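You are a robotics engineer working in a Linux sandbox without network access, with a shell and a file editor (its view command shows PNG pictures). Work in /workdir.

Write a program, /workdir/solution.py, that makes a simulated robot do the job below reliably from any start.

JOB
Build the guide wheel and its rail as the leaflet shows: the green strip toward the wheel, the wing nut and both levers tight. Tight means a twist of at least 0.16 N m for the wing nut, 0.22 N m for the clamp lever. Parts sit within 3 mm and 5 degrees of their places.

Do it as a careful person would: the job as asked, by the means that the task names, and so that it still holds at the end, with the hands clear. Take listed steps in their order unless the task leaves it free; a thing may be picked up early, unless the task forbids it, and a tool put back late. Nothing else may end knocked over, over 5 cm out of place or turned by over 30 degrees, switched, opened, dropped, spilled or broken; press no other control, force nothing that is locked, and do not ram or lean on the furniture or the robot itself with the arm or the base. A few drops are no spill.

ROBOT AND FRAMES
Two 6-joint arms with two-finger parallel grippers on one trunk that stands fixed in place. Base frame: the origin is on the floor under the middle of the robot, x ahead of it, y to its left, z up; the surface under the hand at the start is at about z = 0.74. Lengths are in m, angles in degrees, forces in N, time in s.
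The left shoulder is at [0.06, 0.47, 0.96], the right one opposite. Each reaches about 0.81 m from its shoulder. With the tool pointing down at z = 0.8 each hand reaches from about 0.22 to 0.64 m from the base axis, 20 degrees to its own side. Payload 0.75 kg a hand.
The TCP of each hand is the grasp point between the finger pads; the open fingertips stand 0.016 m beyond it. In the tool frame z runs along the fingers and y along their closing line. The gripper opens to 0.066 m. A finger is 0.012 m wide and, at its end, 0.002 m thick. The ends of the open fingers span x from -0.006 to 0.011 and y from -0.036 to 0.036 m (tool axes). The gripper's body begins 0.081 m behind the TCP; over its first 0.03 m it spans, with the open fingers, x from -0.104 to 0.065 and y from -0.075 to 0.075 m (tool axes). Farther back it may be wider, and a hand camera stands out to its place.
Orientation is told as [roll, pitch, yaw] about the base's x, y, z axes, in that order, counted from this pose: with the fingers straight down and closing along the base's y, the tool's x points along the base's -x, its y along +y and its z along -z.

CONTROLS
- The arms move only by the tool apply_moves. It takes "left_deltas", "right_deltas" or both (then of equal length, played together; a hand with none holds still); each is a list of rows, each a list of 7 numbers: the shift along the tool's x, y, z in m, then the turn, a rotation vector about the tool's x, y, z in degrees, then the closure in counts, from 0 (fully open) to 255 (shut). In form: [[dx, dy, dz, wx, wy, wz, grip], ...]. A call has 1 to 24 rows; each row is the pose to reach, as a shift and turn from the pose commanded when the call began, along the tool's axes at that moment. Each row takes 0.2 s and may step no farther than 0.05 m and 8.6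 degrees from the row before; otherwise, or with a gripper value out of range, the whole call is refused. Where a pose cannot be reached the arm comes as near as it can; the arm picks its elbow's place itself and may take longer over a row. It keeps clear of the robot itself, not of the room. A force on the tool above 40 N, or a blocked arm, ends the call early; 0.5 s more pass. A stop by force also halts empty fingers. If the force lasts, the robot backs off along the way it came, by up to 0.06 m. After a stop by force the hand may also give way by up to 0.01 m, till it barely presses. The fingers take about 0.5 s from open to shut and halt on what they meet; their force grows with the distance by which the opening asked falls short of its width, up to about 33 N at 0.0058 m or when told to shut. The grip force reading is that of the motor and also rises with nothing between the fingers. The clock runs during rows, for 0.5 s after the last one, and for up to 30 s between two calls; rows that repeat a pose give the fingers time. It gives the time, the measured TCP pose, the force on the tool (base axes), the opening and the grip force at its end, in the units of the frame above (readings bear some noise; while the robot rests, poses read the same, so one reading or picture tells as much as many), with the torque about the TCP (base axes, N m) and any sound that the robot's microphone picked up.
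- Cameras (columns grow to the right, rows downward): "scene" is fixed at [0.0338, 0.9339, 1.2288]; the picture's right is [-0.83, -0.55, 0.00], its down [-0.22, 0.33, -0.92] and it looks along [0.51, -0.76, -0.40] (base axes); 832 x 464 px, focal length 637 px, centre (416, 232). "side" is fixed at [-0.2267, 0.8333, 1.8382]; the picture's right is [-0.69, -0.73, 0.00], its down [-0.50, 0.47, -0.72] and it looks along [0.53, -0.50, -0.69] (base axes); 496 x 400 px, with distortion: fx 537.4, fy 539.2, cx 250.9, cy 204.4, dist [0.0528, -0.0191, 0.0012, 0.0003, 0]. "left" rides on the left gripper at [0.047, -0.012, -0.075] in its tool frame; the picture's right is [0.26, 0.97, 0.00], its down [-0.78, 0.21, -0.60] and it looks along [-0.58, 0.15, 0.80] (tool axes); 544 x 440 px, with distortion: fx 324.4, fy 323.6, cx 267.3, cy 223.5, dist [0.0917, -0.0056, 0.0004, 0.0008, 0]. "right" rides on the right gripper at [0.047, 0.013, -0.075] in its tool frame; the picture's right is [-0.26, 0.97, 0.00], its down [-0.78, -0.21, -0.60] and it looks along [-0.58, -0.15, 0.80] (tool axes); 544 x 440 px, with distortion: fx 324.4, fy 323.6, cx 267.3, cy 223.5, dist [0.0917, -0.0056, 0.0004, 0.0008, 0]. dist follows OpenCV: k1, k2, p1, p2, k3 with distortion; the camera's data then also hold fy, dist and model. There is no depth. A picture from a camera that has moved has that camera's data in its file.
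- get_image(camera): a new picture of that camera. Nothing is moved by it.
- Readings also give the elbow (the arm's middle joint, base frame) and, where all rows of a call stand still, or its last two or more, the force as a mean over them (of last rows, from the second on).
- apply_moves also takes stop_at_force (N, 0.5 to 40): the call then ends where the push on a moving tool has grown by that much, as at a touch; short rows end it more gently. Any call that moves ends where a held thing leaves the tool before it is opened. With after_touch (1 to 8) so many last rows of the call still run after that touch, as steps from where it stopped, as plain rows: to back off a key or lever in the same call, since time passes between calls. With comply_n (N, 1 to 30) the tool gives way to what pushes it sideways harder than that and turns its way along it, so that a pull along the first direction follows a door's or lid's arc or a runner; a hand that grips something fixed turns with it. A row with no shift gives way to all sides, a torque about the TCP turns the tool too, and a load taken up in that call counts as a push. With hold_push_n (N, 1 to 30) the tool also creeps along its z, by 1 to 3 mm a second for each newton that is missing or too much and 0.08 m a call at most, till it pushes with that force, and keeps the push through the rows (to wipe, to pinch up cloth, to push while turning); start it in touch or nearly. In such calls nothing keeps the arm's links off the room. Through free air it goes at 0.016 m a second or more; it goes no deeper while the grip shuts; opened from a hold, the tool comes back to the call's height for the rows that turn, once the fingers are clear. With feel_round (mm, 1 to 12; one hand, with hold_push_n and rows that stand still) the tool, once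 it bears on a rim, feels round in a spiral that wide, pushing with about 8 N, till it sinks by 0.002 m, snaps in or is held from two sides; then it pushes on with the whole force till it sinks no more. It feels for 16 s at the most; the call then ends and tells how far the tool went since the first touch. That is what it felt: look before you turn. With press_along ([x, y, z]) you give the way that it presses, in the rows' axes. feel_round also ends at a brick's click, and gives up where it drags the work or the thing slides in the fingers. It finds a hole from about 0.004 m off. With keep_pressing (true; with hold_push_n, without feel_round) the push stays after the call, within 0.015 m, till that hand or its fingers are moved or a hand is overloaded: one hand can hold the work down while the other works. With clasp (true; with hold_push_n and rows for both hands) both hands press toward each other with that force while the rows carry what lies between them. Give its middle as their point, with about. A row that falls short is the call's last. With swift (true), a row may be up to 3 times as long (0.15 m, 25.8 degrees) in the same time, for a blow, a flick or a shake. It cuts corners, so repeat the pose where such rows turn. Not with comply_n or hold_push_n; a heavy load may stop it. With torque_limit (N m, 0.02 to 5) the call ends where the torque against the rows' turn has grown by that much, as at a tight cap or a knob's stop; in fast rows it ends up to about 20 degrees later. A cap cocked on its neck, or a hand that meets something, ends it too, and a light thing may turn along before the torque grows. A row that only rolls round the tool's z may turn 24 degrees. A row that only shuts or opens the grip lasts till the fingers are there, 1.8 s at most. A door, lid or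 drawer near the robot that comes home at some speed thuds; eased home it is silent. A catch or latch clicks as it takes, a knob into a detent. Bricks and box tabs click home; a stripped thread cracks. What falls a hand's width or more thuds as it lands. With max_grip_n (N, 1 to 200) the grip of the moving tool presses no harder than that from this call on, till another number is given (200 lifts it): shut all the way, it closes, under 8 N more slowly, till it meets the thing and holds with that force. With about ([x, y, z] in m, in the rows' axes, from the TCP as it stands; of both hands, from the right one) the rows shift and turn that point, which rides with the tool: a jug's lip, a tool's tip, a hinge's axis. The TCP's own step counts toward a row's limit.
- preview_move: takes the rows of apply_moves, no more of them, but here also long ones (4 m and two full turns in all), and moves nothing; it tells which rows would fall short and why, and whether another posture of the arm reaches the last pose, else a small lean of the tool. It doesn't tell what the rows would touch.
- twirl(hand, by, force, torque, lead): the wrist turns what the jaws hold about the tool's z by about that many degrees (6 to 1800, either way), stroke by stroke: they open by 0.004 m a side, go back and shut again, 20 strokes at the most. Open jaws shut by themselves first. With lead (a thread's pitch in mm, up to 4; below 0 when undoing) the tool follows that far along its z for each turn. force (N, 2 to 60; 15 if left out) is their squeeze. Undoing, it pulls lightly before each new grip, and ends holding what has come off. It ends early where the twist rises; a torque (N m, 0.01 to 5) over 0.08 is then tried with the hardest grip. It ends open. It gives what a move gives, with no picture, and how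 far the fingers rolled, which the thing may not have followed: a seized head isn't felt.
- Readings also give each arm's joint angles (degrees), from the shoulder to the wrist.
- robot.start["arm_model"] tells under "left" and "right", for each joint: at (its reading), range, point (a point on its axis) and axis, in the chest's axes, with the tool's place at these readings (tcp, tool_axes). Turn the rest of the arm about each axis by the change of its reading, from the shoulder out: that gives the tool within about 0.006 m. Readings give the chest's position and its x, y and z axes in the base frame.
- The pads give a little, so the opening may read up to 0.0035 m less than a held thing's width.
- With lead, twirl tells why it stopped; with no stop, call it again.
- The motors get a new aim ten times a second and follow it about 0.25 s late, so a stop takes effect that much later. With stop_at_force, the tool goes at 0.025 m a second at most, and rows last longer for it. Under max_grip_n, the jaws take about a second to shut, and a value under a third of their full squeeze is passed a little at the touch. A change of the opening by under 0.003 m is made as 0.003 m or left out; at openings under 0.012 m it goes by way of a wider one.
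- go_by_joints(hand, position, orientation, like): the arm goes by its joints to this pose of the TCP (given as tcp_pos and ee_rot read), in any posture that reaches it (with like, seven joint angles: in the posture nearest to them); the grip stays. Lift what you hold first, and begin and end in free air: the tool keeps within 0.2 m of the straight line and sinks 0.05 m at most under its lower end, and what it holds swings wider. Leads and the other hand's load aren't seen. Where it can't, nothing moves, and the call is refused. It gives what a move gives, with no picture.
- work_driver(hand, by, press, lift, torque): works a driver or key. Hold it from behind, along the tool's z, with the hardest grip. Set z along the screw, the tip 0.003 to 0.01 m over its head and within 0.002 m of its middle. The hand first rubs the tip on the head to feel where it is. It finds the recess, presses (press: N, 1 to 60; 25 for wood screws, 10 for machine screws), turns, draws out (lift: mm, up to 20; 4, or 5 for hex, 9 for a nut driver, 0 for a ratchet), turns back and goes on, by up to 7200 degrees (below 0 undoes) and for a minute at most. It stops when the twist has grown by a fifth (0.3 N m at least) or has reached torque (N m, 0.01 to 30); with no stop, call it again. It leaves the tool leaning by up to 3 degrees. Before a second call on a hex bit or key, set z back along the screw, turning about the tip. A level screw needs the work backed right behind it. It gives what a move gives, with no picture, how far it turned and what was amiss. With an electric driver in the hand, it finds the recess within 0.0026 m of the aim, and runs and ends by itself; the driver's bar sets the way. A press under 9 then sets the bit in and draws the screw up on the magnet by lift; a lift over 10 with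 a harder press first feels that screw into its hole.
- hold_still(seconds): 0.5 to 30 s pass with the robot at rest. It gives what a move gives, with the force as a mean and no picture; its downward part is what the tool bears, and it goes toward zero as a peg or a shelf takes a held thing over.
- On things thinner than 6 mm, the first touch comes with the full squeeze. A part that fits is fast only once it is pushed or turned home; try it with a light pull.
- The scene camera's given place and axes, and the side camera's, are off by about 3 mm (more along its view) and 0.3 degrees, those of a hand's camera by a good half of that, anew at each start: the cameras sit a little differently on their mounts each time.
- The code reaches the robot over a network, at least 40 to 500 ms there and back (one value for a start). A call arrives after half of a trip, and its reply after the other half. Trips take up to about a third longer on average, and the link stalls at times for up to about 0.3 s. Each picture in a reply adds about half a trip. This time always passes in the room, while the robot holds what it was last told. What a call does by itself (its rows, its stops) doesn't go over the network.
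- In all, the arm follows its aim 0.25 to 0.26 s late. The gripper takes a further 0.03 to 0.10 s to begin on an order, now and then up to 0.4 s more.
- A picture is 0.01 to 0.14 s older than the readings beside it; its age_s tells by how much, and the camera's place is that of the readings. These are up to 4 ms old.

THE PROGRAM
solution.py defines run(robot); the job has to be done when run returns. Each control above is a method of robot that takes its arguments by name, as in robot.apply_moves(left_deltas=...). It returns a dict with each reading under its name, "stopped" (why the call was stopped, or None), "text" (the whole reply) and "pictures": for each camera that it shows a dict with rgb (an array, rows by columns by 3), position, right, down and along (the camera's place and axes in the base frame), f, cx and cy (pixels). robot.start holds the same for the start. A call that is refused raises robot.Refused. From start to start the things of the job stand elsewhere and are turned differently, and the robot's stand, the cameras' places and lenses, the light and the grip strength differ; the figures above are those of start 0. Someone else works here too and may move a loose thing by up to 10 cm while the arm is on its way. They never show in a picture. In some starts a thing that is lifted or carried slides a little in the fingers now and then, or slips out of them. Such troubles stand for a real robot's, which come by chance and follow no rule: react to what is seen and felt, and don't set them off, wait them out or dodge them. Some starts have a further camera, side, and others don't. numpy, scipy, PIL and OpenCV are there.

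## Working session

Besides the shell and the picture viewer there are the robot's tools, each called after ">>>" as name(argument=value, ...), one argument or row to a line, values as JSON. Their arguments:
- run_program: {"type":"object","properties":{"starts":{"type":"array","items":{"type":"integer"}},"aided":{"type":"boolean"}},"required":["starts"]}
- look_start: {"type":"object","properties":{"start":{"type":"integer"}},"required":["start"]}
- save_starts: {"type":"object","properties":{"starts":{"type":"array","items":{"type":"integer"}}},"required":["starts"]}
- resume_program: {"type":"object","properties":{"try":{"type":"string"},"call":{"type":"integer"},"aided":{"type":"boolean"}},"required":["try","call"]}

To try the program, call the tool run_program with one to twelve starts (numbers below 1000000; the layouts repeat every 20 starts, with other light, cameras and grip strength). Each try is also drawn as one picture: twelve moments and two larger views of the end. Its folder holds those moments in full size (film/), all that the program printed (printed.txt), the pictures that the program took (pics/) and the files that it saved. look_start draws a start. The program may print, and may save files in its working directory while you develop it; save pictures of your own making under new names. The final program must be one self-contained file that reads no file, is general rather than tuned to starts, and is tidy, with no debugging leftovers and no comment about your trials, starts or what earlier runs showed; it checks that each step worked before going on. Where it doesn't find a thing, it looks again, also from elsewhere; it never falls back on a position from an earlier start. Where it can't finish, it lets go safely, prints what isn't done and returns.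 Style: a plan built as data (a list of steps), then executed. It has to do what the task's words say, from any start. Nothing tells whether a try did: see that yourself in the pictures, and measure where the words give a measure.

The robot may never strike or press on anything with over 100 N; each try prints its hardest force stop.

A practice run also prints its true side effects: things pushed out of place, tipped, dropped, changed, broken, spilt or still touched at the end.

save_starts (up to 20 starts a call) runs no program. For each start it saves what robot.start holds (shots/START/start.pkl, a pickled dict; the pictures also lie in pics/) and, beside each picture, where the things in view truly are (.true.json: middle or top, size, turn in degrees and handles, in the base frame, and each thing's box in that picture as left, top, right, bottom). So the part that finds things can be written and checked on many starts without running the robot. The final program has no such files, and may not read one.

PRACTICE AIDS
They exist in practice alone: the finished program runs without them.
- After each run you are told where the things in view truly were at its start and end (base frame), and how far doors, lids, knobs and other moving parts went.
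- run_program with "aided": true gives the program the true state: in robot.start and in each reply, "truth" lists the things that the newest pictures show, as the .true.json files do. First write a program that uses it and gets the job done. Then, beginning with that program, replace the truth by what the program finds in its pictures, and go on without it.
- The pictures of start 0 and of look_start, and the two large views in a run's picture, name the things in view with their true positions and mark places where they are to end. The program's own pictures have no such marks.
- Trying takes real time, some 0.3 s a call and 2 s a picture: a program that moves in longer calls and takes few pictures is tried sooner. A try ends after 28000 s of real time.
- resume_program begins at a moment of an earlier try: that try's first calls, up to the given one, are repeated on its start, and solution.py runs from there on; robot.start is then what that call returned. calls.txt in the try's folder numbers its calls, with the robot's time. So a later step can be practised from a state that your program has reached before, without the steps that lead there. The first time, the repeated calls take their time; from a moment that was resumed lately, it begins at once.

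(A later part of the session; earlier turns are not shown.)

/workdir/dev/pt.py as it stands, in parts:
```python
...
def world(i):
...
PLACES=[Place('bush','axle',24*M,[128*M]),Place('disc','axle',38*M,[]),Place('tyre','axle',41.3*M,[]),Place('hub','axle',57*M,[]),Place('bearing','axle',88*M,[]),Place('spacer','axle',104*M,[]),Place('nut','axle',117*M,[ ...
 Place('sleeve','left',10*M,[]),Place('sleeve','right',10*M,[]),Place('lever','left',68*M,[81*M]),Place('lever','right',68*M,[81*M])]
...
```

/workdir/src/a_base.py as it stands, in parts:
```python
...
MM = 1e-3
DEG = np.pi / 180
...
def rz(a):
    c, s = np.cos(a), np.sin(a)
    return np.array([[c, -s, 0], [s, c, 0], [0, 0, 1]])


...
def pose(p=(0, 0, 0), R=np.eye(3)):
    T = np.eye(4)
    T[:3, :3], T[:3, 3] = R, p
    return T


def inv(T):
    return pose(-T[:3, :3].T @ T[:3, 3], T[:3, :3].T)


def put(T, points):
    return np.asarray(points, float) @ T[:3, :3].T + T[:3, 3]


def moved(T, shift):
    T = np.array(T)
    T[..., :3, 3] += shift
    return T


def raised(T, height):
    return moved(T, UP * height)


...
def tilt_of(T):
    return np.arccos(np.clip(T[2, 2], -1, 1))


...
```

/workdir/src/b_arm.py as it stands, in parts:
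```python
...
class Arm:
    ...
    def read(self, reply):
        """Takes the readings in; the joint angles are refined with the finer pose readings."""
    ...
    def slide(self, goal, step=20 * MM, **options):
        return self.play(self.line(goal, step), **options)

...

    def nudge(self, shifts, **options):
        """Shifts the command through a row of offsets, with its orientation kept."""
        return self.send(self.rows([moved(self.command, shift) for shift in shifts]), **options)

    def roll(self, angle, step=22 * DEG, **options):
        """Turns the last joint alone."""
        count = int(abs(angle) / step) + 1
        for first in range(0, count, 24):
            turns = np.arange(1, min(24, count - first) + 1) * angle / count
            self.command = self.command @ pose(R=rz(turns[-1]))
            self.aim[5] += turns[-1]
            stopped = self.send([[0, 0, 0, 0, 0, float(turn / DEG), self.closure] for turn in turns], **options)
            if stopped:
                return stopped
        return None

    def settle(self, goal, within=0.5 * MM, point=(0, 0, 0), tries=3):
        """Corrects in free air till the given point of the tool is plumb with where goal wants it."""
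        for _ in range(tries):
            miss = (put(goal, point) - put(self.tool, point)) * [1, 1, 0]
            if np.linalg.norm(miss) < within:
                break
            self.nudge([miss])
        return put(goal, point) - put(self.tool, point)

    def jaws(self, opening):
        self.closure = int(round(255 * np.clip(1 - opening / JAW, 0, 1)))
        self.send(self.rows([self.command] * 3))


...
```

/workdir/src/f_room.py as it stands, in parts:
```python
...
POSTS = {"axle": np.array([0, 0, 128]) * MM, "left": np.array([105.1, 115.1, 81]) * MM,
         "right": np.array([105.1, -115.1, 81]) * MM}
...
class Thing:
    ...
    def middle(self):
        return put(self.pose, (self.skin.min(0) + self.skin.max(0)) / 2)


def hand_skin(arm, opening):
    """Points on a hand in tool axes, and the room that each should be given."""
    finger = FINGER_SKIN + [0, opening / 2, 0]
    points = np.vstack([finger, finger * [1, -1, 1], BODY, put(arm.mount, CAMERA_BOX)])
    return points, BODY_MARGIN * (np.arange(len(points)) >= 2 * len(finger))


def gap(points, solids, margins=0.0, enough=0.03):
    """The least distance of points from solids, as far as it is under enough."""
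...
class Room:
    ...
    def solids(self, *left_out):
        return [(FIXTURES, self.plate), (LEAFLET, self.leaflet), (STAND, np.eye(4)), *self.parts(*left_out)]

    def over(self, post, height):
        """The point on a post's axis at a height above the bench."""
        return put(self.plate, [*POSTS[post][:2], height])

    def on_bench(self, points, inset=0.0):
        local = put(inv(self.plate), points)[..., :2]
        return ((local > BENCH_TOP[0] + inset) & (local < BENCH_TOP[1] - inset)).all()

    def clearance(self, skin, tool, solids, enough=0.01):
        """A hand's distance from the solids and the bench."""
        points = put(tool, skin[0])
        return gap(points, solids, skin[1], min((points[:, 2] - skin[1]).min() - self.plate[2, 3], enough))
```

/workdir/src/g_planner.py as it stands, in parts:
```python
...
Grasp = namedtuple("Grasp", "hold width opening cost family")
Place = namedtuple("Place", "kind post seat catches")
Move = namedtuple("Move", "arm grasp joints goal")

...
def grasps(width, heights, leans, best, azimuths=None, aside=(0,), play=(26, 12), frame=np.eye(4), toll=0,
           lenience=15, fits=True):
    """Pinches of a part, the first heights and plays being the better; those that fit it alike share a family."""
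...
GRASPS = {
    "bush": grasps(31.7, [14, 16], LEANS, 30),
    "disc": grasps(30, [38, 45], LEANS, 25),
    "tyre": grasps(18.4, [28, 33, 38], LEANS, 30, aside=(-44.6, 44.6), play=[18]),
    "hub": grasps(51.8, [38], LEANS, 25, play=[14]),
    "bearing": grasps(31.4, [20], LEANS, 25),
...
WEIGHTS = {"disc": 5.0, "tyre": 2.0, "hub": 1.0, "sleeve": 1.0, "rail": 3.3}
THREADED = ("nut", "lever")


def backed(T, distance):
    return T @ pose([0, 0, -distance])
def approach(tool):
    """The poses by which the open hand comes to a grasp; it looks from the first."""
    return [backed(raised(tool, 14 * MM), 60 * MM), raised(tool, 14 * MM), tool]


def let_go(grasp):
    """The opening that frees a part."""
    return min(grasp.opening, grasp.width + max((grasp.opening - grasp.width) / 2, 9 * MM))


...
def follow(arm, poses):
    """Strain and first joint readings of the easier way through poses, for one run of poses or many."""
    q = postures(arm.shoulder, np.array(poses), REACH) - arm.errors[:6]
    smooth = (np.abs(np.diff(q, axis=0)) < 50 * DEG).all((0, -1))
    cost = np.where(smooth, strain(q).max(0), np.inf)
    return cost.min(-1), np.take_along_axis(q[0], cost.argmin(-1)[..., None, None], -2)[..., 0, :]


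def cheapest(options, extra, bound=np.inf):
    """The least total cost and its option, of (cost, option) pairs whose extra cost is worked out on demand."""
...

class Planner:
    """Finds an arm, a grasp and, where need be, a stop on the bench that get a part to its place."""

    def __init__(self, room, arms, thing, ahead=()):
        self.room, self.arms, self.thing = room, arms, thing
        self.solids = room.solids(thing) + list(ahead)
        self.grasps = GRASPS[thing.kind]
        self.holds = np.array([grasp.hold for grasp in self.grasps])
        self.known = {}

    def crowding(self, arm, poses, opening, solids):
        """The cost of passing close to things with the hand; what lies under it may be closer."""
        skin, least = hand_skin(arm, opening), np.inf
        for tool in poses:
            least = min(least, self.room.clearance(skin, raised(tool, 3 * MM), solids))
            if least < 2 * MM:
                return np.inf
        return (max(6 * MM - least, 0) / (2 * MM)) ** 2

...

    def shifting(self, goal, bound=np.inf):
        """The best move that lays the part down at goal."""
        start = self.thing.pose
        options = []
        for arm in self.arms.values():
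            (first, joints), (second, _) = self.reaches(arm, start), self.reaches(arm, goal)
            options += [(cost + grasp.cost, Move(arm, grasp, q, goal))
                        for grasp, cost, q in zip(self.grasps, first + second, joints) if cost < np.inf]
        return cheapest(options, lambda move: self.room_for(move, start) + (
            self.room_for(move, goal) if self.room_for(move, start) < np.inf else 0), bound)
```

```bash
cd /workdir; python3 - <<'E'
s=open('src/b_arm.py').read()
a=s.index("    def nudge("); b=s.index("    def roll(")
s=s[:a]+s[b:]
a=s.index("    def settle("); b=s.index("    def jaws(")
s=s[:a]+'''    def creep(self, goal, point=(0, 0, 0), step=4 * MM):
        """Goes to goal through free air, and allows from now on for what a point of the tool missed it by."""
        self.slide(goal, step)
        self.trim = self.trim + 0.7 * np.clip(put(goal, point) - put(self.tool, point), -5 * MM, 5 * MM)

'''+s[b:]
open('src/b_arm.py','w').write(s)
s=open('src/g_planner.py').read()
s=s.replace('"kind post seat catches"','"kind post seat"')
s=s.replace('''    def shifting(''','''    def spots(self):
        """Poses on the bench where the part, lying as it does, has room all round."""
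        thing, plate = self.thing, self.room.plate
        turns = range(0, 360, 30) if thing.kind in THREADED or tilt_of(thing.pose) > 0.5 else [0]
        resting = moved(thing.pose, [*-thing.middle[:2], 0])
        for x, y, turn in itertools.product((-0.135, -0.05, 0.04), np.arange(-0.48, 0.49, 0.06), turns):
            T = pose([*put(plate, [x, y, 0])[:2], 0], rz(turn * DEG)) @ resting
            points = put(T, thing.skin[::3])
            if self.room.on_bench(points) and gap(points, self.solids, enough=0.02) >= 0.02:
                yield T

    def staging(self, place, bound=np.inf):
        """The best move that lays the part where a single move takes it on to a place."""
        def rough(T):
            return min([cost for cost, _ in self.direct_options(T, place)], default=np.inf)

        def exact(T):
            onward = self.direct(T, place, bound)
            moves[T.tobytes()] = self.shifting(T, bound - onward[0]) if onward[1] else (np.inf, None)
            return onward[0] - rough(T) + moves[T.tobytes()][0] if moves[T.tobytes()][1] else np.inf

        moves = {}
        options = [(rough(T) + self.rough_shift(T), T) for T in self.spots()]
        cost, T = cheapest(options, lambda T: exact(T) - self.rough_shift(T), bound)
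        return cost, None if T is None else moves[T.tobytes()][1]

    def shifting(''')
open('src/g_planner.py','w').write(s)
E
cat > /tmp/new_planner.py <<'E'
class Planner:
    """Finds an arm, a grasp and, where need be, a stop on the bench that get a part to its place."""

    def __init__(self, room, arms, thing, ahead=()):
        self.room, self.thing = room, thing
        self.solids = room.solids(thing) + list(ahead)
        self.arms, self.grasps = list(arms.values()), GRASPS[thing.kind]
        self.holds = np.array([grasp.hold for grasp in self.grasps])
        self.tolls = np.array([grasp.cost for grasp in self.grasps])
        self.known = {}

    def remembered(self, key, work):
        if key not in self.known:
            self.known[key] = work()
        return self.known[key]

    def crowding(self, arm, poses, opening, solids):
        """The cost of passing close to things with the hand; what lies under it may be closer."""
        skin, least = hand_skin(arm, opening), np.inf
        for tool in poses:
            least = min(least, self.room.clearance(skin, raised(tool, 3 * MM), solids))
            if least < 2 * MM:
                return np.inf
        return (max(6 * MM - least, 0) / (2 * MM)) ** 2

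    def strains(self, T):
        """The strain of every grasp on the part at pose T, by arm and grasp."""
        def work():
            tools = T @ self.holds
            level = (tools[:, 2, 2] < -0.45) & (np.abs(tools[:, 2, 1]) < 0.25)
            costs = np.full((len(self.arms), len(tools)), np.inf)
            for row, arm in zip(costs, self.arms):
                row[level] = follow(arm, approach(tools[level]))[0] + 10 * tools[level, 2, 1] ** 2
            return costs
        return self.remembered(T.tobytes(), work)

    def best_grasp(self, costs, poses, bound=np.inf):
        """The cheapest arm and grasp, once the room for the hand at the part's poses is counted too."""
        def crowding(i):
            arm, grasp, total = self.arms[i[0]], self.grasps[i[1]], 0
            for T in poses:
                total += total < np.inf and self.remembered((*i, T.tobytes()), lambda: self.crowding(
                    arm, approach(T @ grasp.hold)[::-1], grasp.opening, [(self.thing.shape, T), *self.solids]))
            return total

        cost, i = cheapest([(costs[i], i) for i in zip(*np.nonzero(costs < bound))], crowding, bound)
        if i is None:
            return np.inf, None
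        return cost, Move(self.arms[i[0]], self.grasps[i[1]], poses[1] if len(poses) > 1 else None)

    def fitting(self, arm, place, grasp):
        """Cost and seated pose of the best way down a post."""
        goals = np.array([pose(self.room.over(place.post, place.seat), rz(a * DEG)) for a in range(0, 360, 10)])
        tools, tip = goals @ grasp.hold, POSTS[place.post][2] - place.seat
        last = raised(tools, tip - 4 * MM) if place.kind in THREADED else tools
        poses = np.array([raised(tools, tip + HOVER), raised(tools, tip), *approach(last)[::-1]])
        cost, i = cheapest(zip(follow(arm, poses)[0], range(len(goals))),
                           lambda i: self.crowding(arm, poses[2:, i], let_go(grasp), self.solids))
        return cost, None if i is None else goals[i]

    def onward(self, T, place):
        """Rough costs of going from pose T straight to a place, by arm and grasp."""
        def far_end(arm, grasp):
            return self.remembered((arm.side, grasp.family, place), lambda: self.fitting(arm, place, grasp)[0])

        far_ends = self.remembered(place, lambda: np.array(
            [[far_end(arm, grasp) if grasp.family else np.inf for grasp in self.grasps] for arm in self.arms]))
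        return self.tolls + self.strains(T) + far_ends

    def across(self, goal):
        """Rough costs of laying the part down at goal, by arm and grasp."""
        return self.tolls + self.strains(self.thing.pose) + self.strains(goal)

    def taking(self):
        return self.best_grasp(self.tolls + self.strains(self.thing.pose), [self.thing.pose])

    def direct(self, place):
        return self.best_grasp(self.onward(self.thing.pose, place), [self.thing.pose])

    def spots(self):
        """Poses on the bench where the part, lying as it does, has room all round."""
        thing = self.thing
        turns = range(0, 360, 30) if thing.kind in THREADED or tilt_of(thing.pose) > 0.5 else range(0, 360, 90)
        resting = moved(thing.pose, [*-thing.middle[:2], 0])
        for x, y, turn in itertools.product((-0.125, -0.04, 0.05), np.arange(-0.48, 0.49, 0.06), turns):
            T = pose([*put(self.room.plate, [x, y, 0])[:2], 0], rz(turn * DEG)) @ resting
            points = put(T, thing.skin[::3])
            if self.room.on_bench(points) and gap(points, self.solids, enough=0.02) >= 0.02:
                yield T

    def staging(self, goals, onward, bound=np.inf):
        """The best move that lays the part at one of the goals, counting what onward says of the next move."""
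        best = (bound, None)
        options = [(self.across(T).min() + onward(T).min(), i, T) for i, T in enumerate(goals)]
        for rough, _, T in sorted(options):
            if rough >= best[0] - 0.3:
                break
            later = self.best_grasp(onward(T), [T], best[0] - self.across(T).min())[0]
            cost, move = self.best_grasp(self.across(T), [self.thing.pose, T], best[0] - later)
            if move:
                best = later + cost, move
        return best if best[1] else (np.inf, None)

    def next_move(self, place):
        """A move straight to the place, or else one that leaves the part better placed on the bench."""
        best = self.direct(place)
        if best[0] > DETOUR + 1:
            cost, move = self.staging(list(self.spots()), lambda T: self.onward(T, place), best[0] - DETOUR)
            best = (cost + DETOUR, move) if move else best
        return best
E
python3 - <<'E'
s=open('/workdir/src/g_planner.py').read()
s=s[:s.index("class Planner:")]+open('/tmp/new_planner.py').read()
s=s.replace('"arm grasp joints goal"','"arm grasp goal"').replace('THREADED = ("nut", "lever")\n','THREADED = ("nut", "lever")\nHOVER = 22 * MM\nDETOUR = 2.5\n')
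open('/workdir/src/g_planner.py','w').write(s)
s=open('/workdir/dev/pt.py').read()
s=s[:s.index("M=MM")]+'''PLACES=[Place(k,p,z*MM) for k,p,z in [('bush','axle',24),('disc','axle',38),('tyre','axle',41.3),('hub','axle',57),('bearing','axle',88),('spacer','axle',104),('nut','axle',117),
 ('sleeve','left',10),('sleeve','right',10),('lever','left',68),('lever','right',68)]]
if __name__=='__main__':
  for i in map(int,sys.argv[1:]):
    rig,room=world(i); o=[]; t0=time.time()
    for p in PLACES:
        if p==PLACES[-2]:
            r=[t for t in room.things if t.kind=='rail'][0]; r.pose=room.plate@pose([.1051,0,.052],rz(90*DEG))
        res=[(Planner(room,rig.arms,t).next_move(p),t) for t in room.things if t.kind==p.kind and not t.fitted]
        (c,m),t=min(res,key=lambda r:r[0][0]); s=p.kind[:3]+' '
        if m and m.goal is not None:
            t.pose=m.goal; s+='%.1f%s>(%.0f,%.0f) '%(c,m.arm.side[0],*put(inv(room.plate),t.middle)[:2]*100); c,m=Planner(room,rig.arms,t).next_move(p)
        o.append(s+('%.1f%s%d'%(c,m.arm.side[0],m.grasp.family[1] if m.goal is None else -1) if m else '--'))
        t.pose=pose(room.over(p.post,p.seat)); t.fitted=True
    print(i,*o,'%.0fs'%(time.time()-t0),sep='|')
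'''
open('/workdir/dev/pt.py','w').write(s)
E
cd dev; export OMP_NUM_THREADS=1 OPENBLAS_NUM_THREADS=1; python3 pt.py 0 1 2 3 4 5 6 7 8 9 > /tmp/a.txt & python3 pt.py 10 11 12 13 14 15 16 17 18 19 > /tmp/b.txt; wait; cat /tmp/a.txt /tmp/b.txt
```

```text
Still running in the background as job /tmp/bash_jobs.1000/34bebe8441bb (pid 3770).
```

```bash
kill -- -$(cat /tmp/bash_jobs.1000/34bebe8441bb/pid) 2>/dev/null; ps aux | grep python | head; cd /workdir; wc -l src/*.py dev/*.py; cat /tmp/a.txt | head -40
```

```text
agent     3775 98.5  0.0      0     0 ?        Z    11:26  10:28 [python3.13] <defunct>
agent     3776 97.7  0.0      0     0 ?        Z    11:26  10:22 [python3.13] <defunct>
agent     3900  0.0  0.0   4320  2692 ?        S    11:37   0:00 grep python
   170 src/a_base.py
   203 src/b_arm.py
   205 src/c_vision.py
   130 src/d_calibration.py
    35 src/e_parts.py
    94 src/f_room.py
   210 src/g_planner.py
    18 dev/an1.py
    19 dev/an2.py
    27 dev/cam.py
    54 dev/dims.py
    29 dev/em1.py
    40 dev/em2.py
    14 dev/em3.py
    34 dev/em4.py
    38 dev/fg1.py
    25 dev/fx1.py
    28 dev/fx2.py
    45 dev/fx3.py
    50 dev/fx4.py
    49 dev/fx5.py
     4 dev/harness.py
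    17 dev/hb.py
    45 dev/kin.py
    12 dev/lf.py
    44 dev/lib0.py
    42 dev/lib1.py
    29 dev/pl1.py
    33 dev/pt.py
    15 dev/pt2.py
    16 dev/pv.py
    14 dev/sheet.py
    20 dev/sv1.py
     7 dev/sv2.py
    23 dev/sv3.py
    15 dev/top.py
    88 dev/vis0.py
    18 dev/viz.py
    50 dev/xp.py
    59 dev/xq.py
  2068 total
```

```bash
cd /workdir; cat src/a_base.py src/b_arm.py
```

```text
"""Builds the guide wheel and its rail with two arms, guided by the hand cameras."""
import itertools

import cv2
import numpy as np

MM = 1e-3
DEG = np.pi / 180
UP = np.array([0.0, 0.0, 1.0])
HANDS = ("left", "right")


class Trouble(Exception):
    """A step did not work out."""


# ---------------------------------------------------------------- poses

def rx(a):
    c, s = np.cos(a), np.sin(a)
    return np.array([[1, 0, 0], [0, c, -s], [0, s, c]])


def ry(a):
    c, s = np.cos(a), np.sin(a)
    return np.array([[c, 0, s], [0, 1, 0], [-s, 0, c]])


def rz(a):
    c, s = np.cos(a), np.sin(a)
    return np.array([[c, -s, 0], [s, c, 0], [0, 0, 1]])


def rot(vector):
    return cv2.Rodrigues(np.array(vector, float))[0]


def rotvec(R):
    v = np.array([R[2, 1] - R[1, 2], R[0, 2] - R[2, 0], R[1, 0] - R[0, 1]]) / 2
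    sine, cosine = np.linalg.norm(v), (np.trace(R) - 1) / 2
    if cosine < -0.9:
        return cv2.Rodrigues(np.ascontiguousarray(R))[0].ravel()
    return v * np.arctan2(sine, cosine) / max(sine, 1e-12)


def pose(p=(0, 0, 0), R=np.eye(3)):
    T = np.eye(4)
    T[:3, :3], T[:3, 3] = R, p
    return T


def inv(T):
    return pose(-T[:3, :3].T @ T[:3, 3], T[:3, :3].T)


def put(T, points):
    return np.asarray(points, float) @ T[:3, :3].T + T[:3, 3]


def moved(T, shift):
    T = np.array(T)
    T[..., :3, 3] += shift
    return T


def raised(T, height):
    return moved(T, UP * height)


def twisted(T, twist):
    """T turned about its own origin by twist[:3] and shifted by twist[3:], in base axes."""
    return pose(T[:3, 3] + twist[3:], rot(twist[:3]) @ T[:3, :3])


def twist_to(A, B):
    return np.r_[rotvec(B[:3, :3] @ A[:3, :3].T), B[:3, 3] - A[:3, 3]]


def carried(lever):
    """Maps a twist about one point to the same twist about the point that lies lever from it."""
    M = np.eye(6)
    M[3:, :3] = np.cross(np.eye(3), lever).T
    return M


def unit(v):
    return np.asarray(v, float) / (np.linalg.norm(v, axis=-1, keepdims=True) + 1e-12)


def wrap(angle, period=2 * np.pi):
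    return (angle + period / 2) % period - period / 2


def yaw_of(T):
    return np.arctan2(T[1, 0], T[0, 0])


def tilt_of(T):
    return np.arccos(np.clip(T[2, 2], -1, 1))


def spread(turn, shift):
    """Covariance of a twist from standard deviations in degrees and millimetres."""
    return np.diag(np.r_[np.ones(3) * turn * DEG, np.ones(3) * shift * MM] ** 2)


# ---------------------------------------------------------------- arm geometry

TOOL_DOWN = np.diag([-1.0, 1.0, -1.0])
FLANGE = np.array([[0, 0, 1.0], [0, 1, 0], [-1, 0, 0]])
UPPER_ARM, FOREARM, HAND = np.array([0.05955, 0, 0.3]), 0.3, 0.1997
REACH = 0.598
JOINT_LOW = np.array([-172, -101, -80, -172, -102, -172]) * DEG
JOINT_HIGH = np.array([172, 70.5, 85, 172, 123, 172]) * DEG
JAW = 0.066
CAMERA_MOUNT = {"left": pose([0.04715, -0.01246, -0.0753], rot([-0.5447, -0.4193, 1.2642])),
                "right": pose([0.04715, 0.01246, -0.0753], rot([-0.4488, -0.5830, 1.7603]))}


def chain(shoulder, q):
    """Tool pose, joint axes and points on them."""
    R1 = rz(q[0])
    R2 = R1 @ ry(q[1])
    R3 = R2 @ ry(q[2])
    R5 = R3 @ rx(q[3]) @ ry(q[4])
    elbow = shoulder + R2 @ UPPER_ARM
    wrist = elbow + FOREARM * R3[:, 0]
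    axes = np.array([UP, R1[:, 1], R1[:, 1], R3[:, 0], R5[:, 1], R5[:, 0]])
    points = np.array([shoulder, shoulder, elbow, wrist, wrist, wrist])
    return pose(wrist + HAND * R5[:, 0], R5 @ rx(q[5]) @ FLANGE), axes, points


def jacobian(axes, points, at):
    return np.vstack([axes.T, np.cross(axes, at - points).T])


def postures(shoulder, T, reach):
    """Both wrist solutions, elbow up, for one tool pose or many; not a number where a pose is out of reach."""
    x, y, z = np.moveaxis(T[..., :3, 3] - HAND * T[..., :3, 2] - shoulder, -1, 0)
    out, upper = np.hypot(x, y), np.linalg.norm(UPPER_ARM)
    span = np.hypot(out, z)
    span = np.where((span > 0.12) & (span < reach), span, np.nan)
    rise = np.arctan2(z, out) + np.arccos((upper ** 2 + span ** 2 - FOREARM ** 2) / (2 * upper * span))
    q0, q1 = np.arctan2(y, x), np.pi / 2 - rise - np.arctan2(UPPER_ARM[0], UPPER_ARM[2])
    dip = np.arctan2(upper * np.sin(rise) - z, out - upper * np.cos(rise))
    along = np.stack([np.cos(q0) * np.cos(dip), np.sin(q0) * np.cos(dip), -np.sin(dip)], -1)
    across = np.stack([-np.sin(q0), np.cos(q0), 0 * q0], -1)
    M = np.stack([along, across, np.cross(along, across)], -2) @ T[..., :3, :3] @ FLANGE.T
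    q3, q4 = np.arctan2(M[..., 1, 0], -M[..., 2, 0]), np.arccos(np.clip(M[..., 0, 0], -1, 1))
    q5 = np.arctan2(M[..., 0, 1], M[..., 0, 2])
    return np.stack([np.stack([q0, q1, dip - q1, q3, q4, q5], -1),
                     np.stack([q0, q1, dip - q1, wrap(q3 + np.pi), -q4, wrap(q5 + np.pi)], -1)], -2)


def weight_arms(axes, points, T):
    """Lever arms that the weights of upper arm, forearm and hand have about each joint."""
    down = np.cross(axes, UP)
    return np.c_[(down @ (points[2] - points[1])) * [1, 1, 0, 0, 0, 0],
                 (down @ (points[3] - points[2])) * [1, 1, 1, 0, 0, 0],
                 down @ (T[:3, 3] - points[3])]


def euler(R):
    M = R @ TOOL_DOWN
    return np.array([np.arctan2(M[2, 1], M[2, 2]), -np.arcsin(np.clip(M[2, 0], -1, 1)), np.arctan2(M[1, 0], M[0, 0])])


def leaning(azimuth, lean):
    """Tool axes with the fingers closing level and pointing lean away from straight down, toward azimuth."""
    return rz(azimuth) @ ry(-lean) @ TOOL_DOWN
from a_base import *  # DEV


# ---------------------------------------------------------------- moving the arms

# Joint servos: degrees of sag per metre of lever arm, at rest, per N m of load, and their friction band.
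SAG = np.array([[0, 0, 0], [-2.6, -2.3, -1.35], [0, -2.0, -0.45], [0, 0, -3.0], [0, 0, -1.05], [0, 0, 0]]) * DEG
SAG_AT_REST = np.array([0, 0.15, 0.12, 0, 0, 0]) * DEG
SOFTNESS = np.array([0.22, 0.35, 0.3, 1.4, 0.8, 1.0]) * DEG
BAND = np.array([0.1, 0.08, 0.3, 0.15, 0.22, 0.15]) * DEG
BAND_UNDER_LOAD = np.array([0, 1.27, 0.3, 0, 0, 0]) * DEG
# What is unknown about an arm: joint zeros, flex under its own weight, and how its camera sits.
UNKNOWN = np.r_[[3 * DEG] * 6, [0.6 * DEG] * 4, [0.2 * DEG] * 3, [1.7 * MM] * 3]


class Arm:
    """One arm: its readings, its calibration, and commands that allow for sag and friction."""

    def __init__(self, rig, side):
        self.rig, self.side = rig, side
        self.sign = 1 if side == "left" else -1
        start = rig.robot.start
        self.shoulder = np.add(start["chest position"], start["arm_model"][side]["point"][1])
        self.errors = np.zeros(len(UNKNOWN))
        self.way = np.zeros(6)
        self.trim = np.zeros(3)
        self.load = 0.0
        self.closure = 0
        self.held = None
        self.read(start)
        self.aim = self.q.copy()
        self.command = chain(self.shoulder, self.q)[0]

    def read(self, reply):
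        """Takes the readings in; the joint angles are refined with the finer pose readings."""
        side, flip = self.side, -self.sign
        a = np.radians(reply[side + "_joint angles"])
        coarse = np.array([flip * a[0], a[1], a[3] - np.pi / 2, flip * a[4], a[5], flip * a[6]])
        roll, pitch, yaw = np.radians(reply[side + "_ee_rot"])
        told = pose(reply[side + "_tcp_pos"], rz(yaw) @ ry(pitch) @ rx(roll) @ TOOL_DOWN)
        T, axes, points = chain(self.shoulder, coarse)
        weight = np.r_[[1 / 8e-4] * 3, [1e4] * 6, [1 / 6e-4] * 6]
        elbow = jacobian(axes, points, points[2])[3:] * [1, 1, 0, 0, 0, 0]
        A = np.vstack([jacobian(axes, points, T[:3, 3]), elbow, np.eye(6)])
        b = np.r_[twist_to(T, told), reply[side + "_elbow"] - points[2], np.zeros(6)]
        self.q = coarse + np.linalg.lstsq(A * weight[:, None], b * weight, rcond=None)[0]
        self.opening = reply[side + "_grip_width"]
        self.force, self.torque = np.array(reply[side + "_force"]), np.array(reply[side + "_torque"])

    def error_terms(self, q):
        """Maps the first ten unknowns to joint errors."""
        T, axes, points = chain(self.shoulder, q)
        arms = weight_arms(axes, points, T).sum(1)
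        return np.c_[np.eye(6), np.diag(arms)[:, 1:5]]

    def true_joints(self, q):
        return q + self.error_terms(q) @ self.errors[:10]

    def tool_at(self, q):
        return chain(self.shoulder, self.true_joints(q))[0]

    @property
    def tool(self):
        return self.tool_at(self.q)

    @property
    def mount(self):
        return twisted(CAMERA_MOUNT[self.side], self.errors[10:])

    def camera_at(self, q):
        """Camera pose at joint readings q, and how it changes with the unknowns."""
        T, axes, points = chain(self.shoulder, self.true_joints(q))
        camera = T @ self.mount
        by_joints = jacobian(axes, points, camera[:3, 3])
        return camera, np.c_[by_joints @ self.error_terms(q), np.kron(np.eye(2), T[:3, :3])], by_joints

    def solutions(self, T, reach=REACH):
        found = [q - self.error_terms(q) @ self.errors[:10]
                 for q in postures(self.shoulder, T, reach) if np.isfinite(q[1])]
        return [q for q in found if (q > JOINT_LOW).all() and (q < JOINT_HIGH).all()]

    def joints_for(self, T, near, reach=REACH + 4 * MM):
        found = self.solutions(T, reach)
        q = min(found, key=lambda q: np.abs(q - near).sum(), default=None)
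        if q is None:
            raise Trouble(f"the {self.side} arm cannot reach a pose")
        return q

    def lead(self, q, way):
        """The pose to command so that joints that travel the given way come to rest at q."""
        T, axes, points = chain(self.shoulder, q)
        arms = weight_arms(axes, points, T)
        borne = self.load * jacobian(axes, points, T[:3, 3])[5]
        band = BAND + BAND_UNDER_LOAD * np.abs(arms.sum(1))
        return q + (SAG * arms).sum(1) + SAG_AT_REST + SOFTNESS * borne + band * way

    def go(self, q):
        """Goes by the joints, through free air."""
        self.way, self.trim = np.sign(q - self.q), np.zeros(3)
        c = self.lead(q, self.way)
        T, flip = chain(self.shoulder, c)[0], -self.sign
        like = np.degrees([flip * c[0], c[1], 0, c[2] + np.pi / 2, flip * c[3], c[4], flip * c[5]])
        self.rig.call("go_by_joints", hand=self.side, position=T[:3, 3].tolist(),
                      orientation=np.degrees(euler(T[:3, :3])).tolist(), like=like.tolist())
        self.aim, self.command = q.copy(), T

    def through(self, poses):
        """Joint readings for a row of tool poses."""
        path = [self.aim]
        for T in poses:
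            path.append(self.joints_for(T, path[-1]))
        return path[1:]

    def line(self, goal, step=20 * MM, turn=6 * DEG):
        """Poses on the straight way from the last aim to goal."""
        start = self.tool_at(self.aim)
        twist = twist_to(start, goal)
        n = int(max(np.linalg.norm(twist[3:]) / step, np.linalg.norm(twist[:3]) / turn)) + 1
        return [twisted(start, twist * (i + 1) / n) for i in range(n)]

    def commands(self, path):
        """Poses to command for a path of joint readings."""
        out, last = [], self.q if len(path) == 1 else self.aim
        for q in path:
            travel = q - last
            self.way = np.where(np.abs(travel) > 0.02 * DEG, np.sign(travel), self.way)
            out.append(moved(chain(self.shoulder, self.lead(q, self.way))[0], self.trim))
            last = q
        self.aim = path[-1].copy()
        return out

    def rows(self, commands):
        base, self.command = inv(self.command), commands[-1]
        steps = [base @ T for T in commands]
        return [[*T[:3, 3].tolist(), *np.degrees(rotvec(T[:3, :3])).tolist(), self.closure] for T in steps]

    def play(self, poses, **options):
        return self.rig.play({self: self.through(poses)}, **options)

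    def slide(self, goal, step=20 * MM, **options):
        return self.play(self.line(goal, step), **options)

    def send(self, rows, **options):
        stopped = self.rig.call("apply_moves", **{self.side + "_deltas": rows}, **options)["stopped"]
        if stopped:
            self.halted()
        return stopped

    def halted(self):
        """After a stop the command is taken to be where the arm has got to."""
        self.aim = self.q.copy()
        self.command = moved(chain(self.shoulder, self.lead(self.q, self.way))[0], self.trim)

    def roll(self, angle, step=22 * DEG, **options):
        """Turns the last joint alone."""
        count = int(abs(angle) / step) + 1
        for first in range(0, count, 24):
            turns = np.arange(1, min(24, count - first) + 1) * angle / count
            self.command = self.command @ pose(R=rz(turns[-1]))
            self.aim[5] += turns[-1]
            stopped = self.send([[0, 0, 0, 0, 0, float(turn / DEG), self.closure] for turn in turns], **options)
            if stopped:
                return stopped
        return None

    def creep(self, goal, point=(0, 0, 0), step=4 * MM):
        """Goes to goal through free air, and allows from now on for what a point of the tool missed it by."""
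        self.slide(goal, step)
        self.trim = self.trim + 0.7 * np.clip(put(goal, point) - put(self.tool, point), -5 * MM, 5 * MM)

    def jaws(self, opening):
        self.closure = int(round(255 * np.clip(1 - opening / JAW, 0, 1)))
        self.send(self.rows([self.command] * 3))


class Rig:
    """The robot's controls, with both arms kept up to date."""

    def __init__(self, robot):
        self.robot = robot
        self.arms = {side: Arm(self, side) for side in HANDS}

    def call(self, control, **arguments):
        try:
            reply = getattr(self.robot, control)(**arguments)
        except self.robot.Refused as refusal:
            raise Trouble(f"{control} was refused: {refusal}") from None
        if "left_tcp_pos" in reply:
            for arm in self.arms.values():
                arm.read(reply)
        return reply

    def play(self, paths, **options):
        """Plays joint paths of equal length together; tells why they were stopped, if they were."""
        commands = {arm: arm.commands(path) for arm, path in paths.items()}
        for i in range(0, max(map(len, paths.values())), 24):
            rows = {arm.side + "_deltas": arm.rows(poses[i:i + 24]) for arm, poses in commands.items()}
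            stopped = self.call("apply_moves", **rows, **options)["stopped"]
            if stopped:
                for arm in paths:
                    arm.halted()
                return stopped
        return None
```

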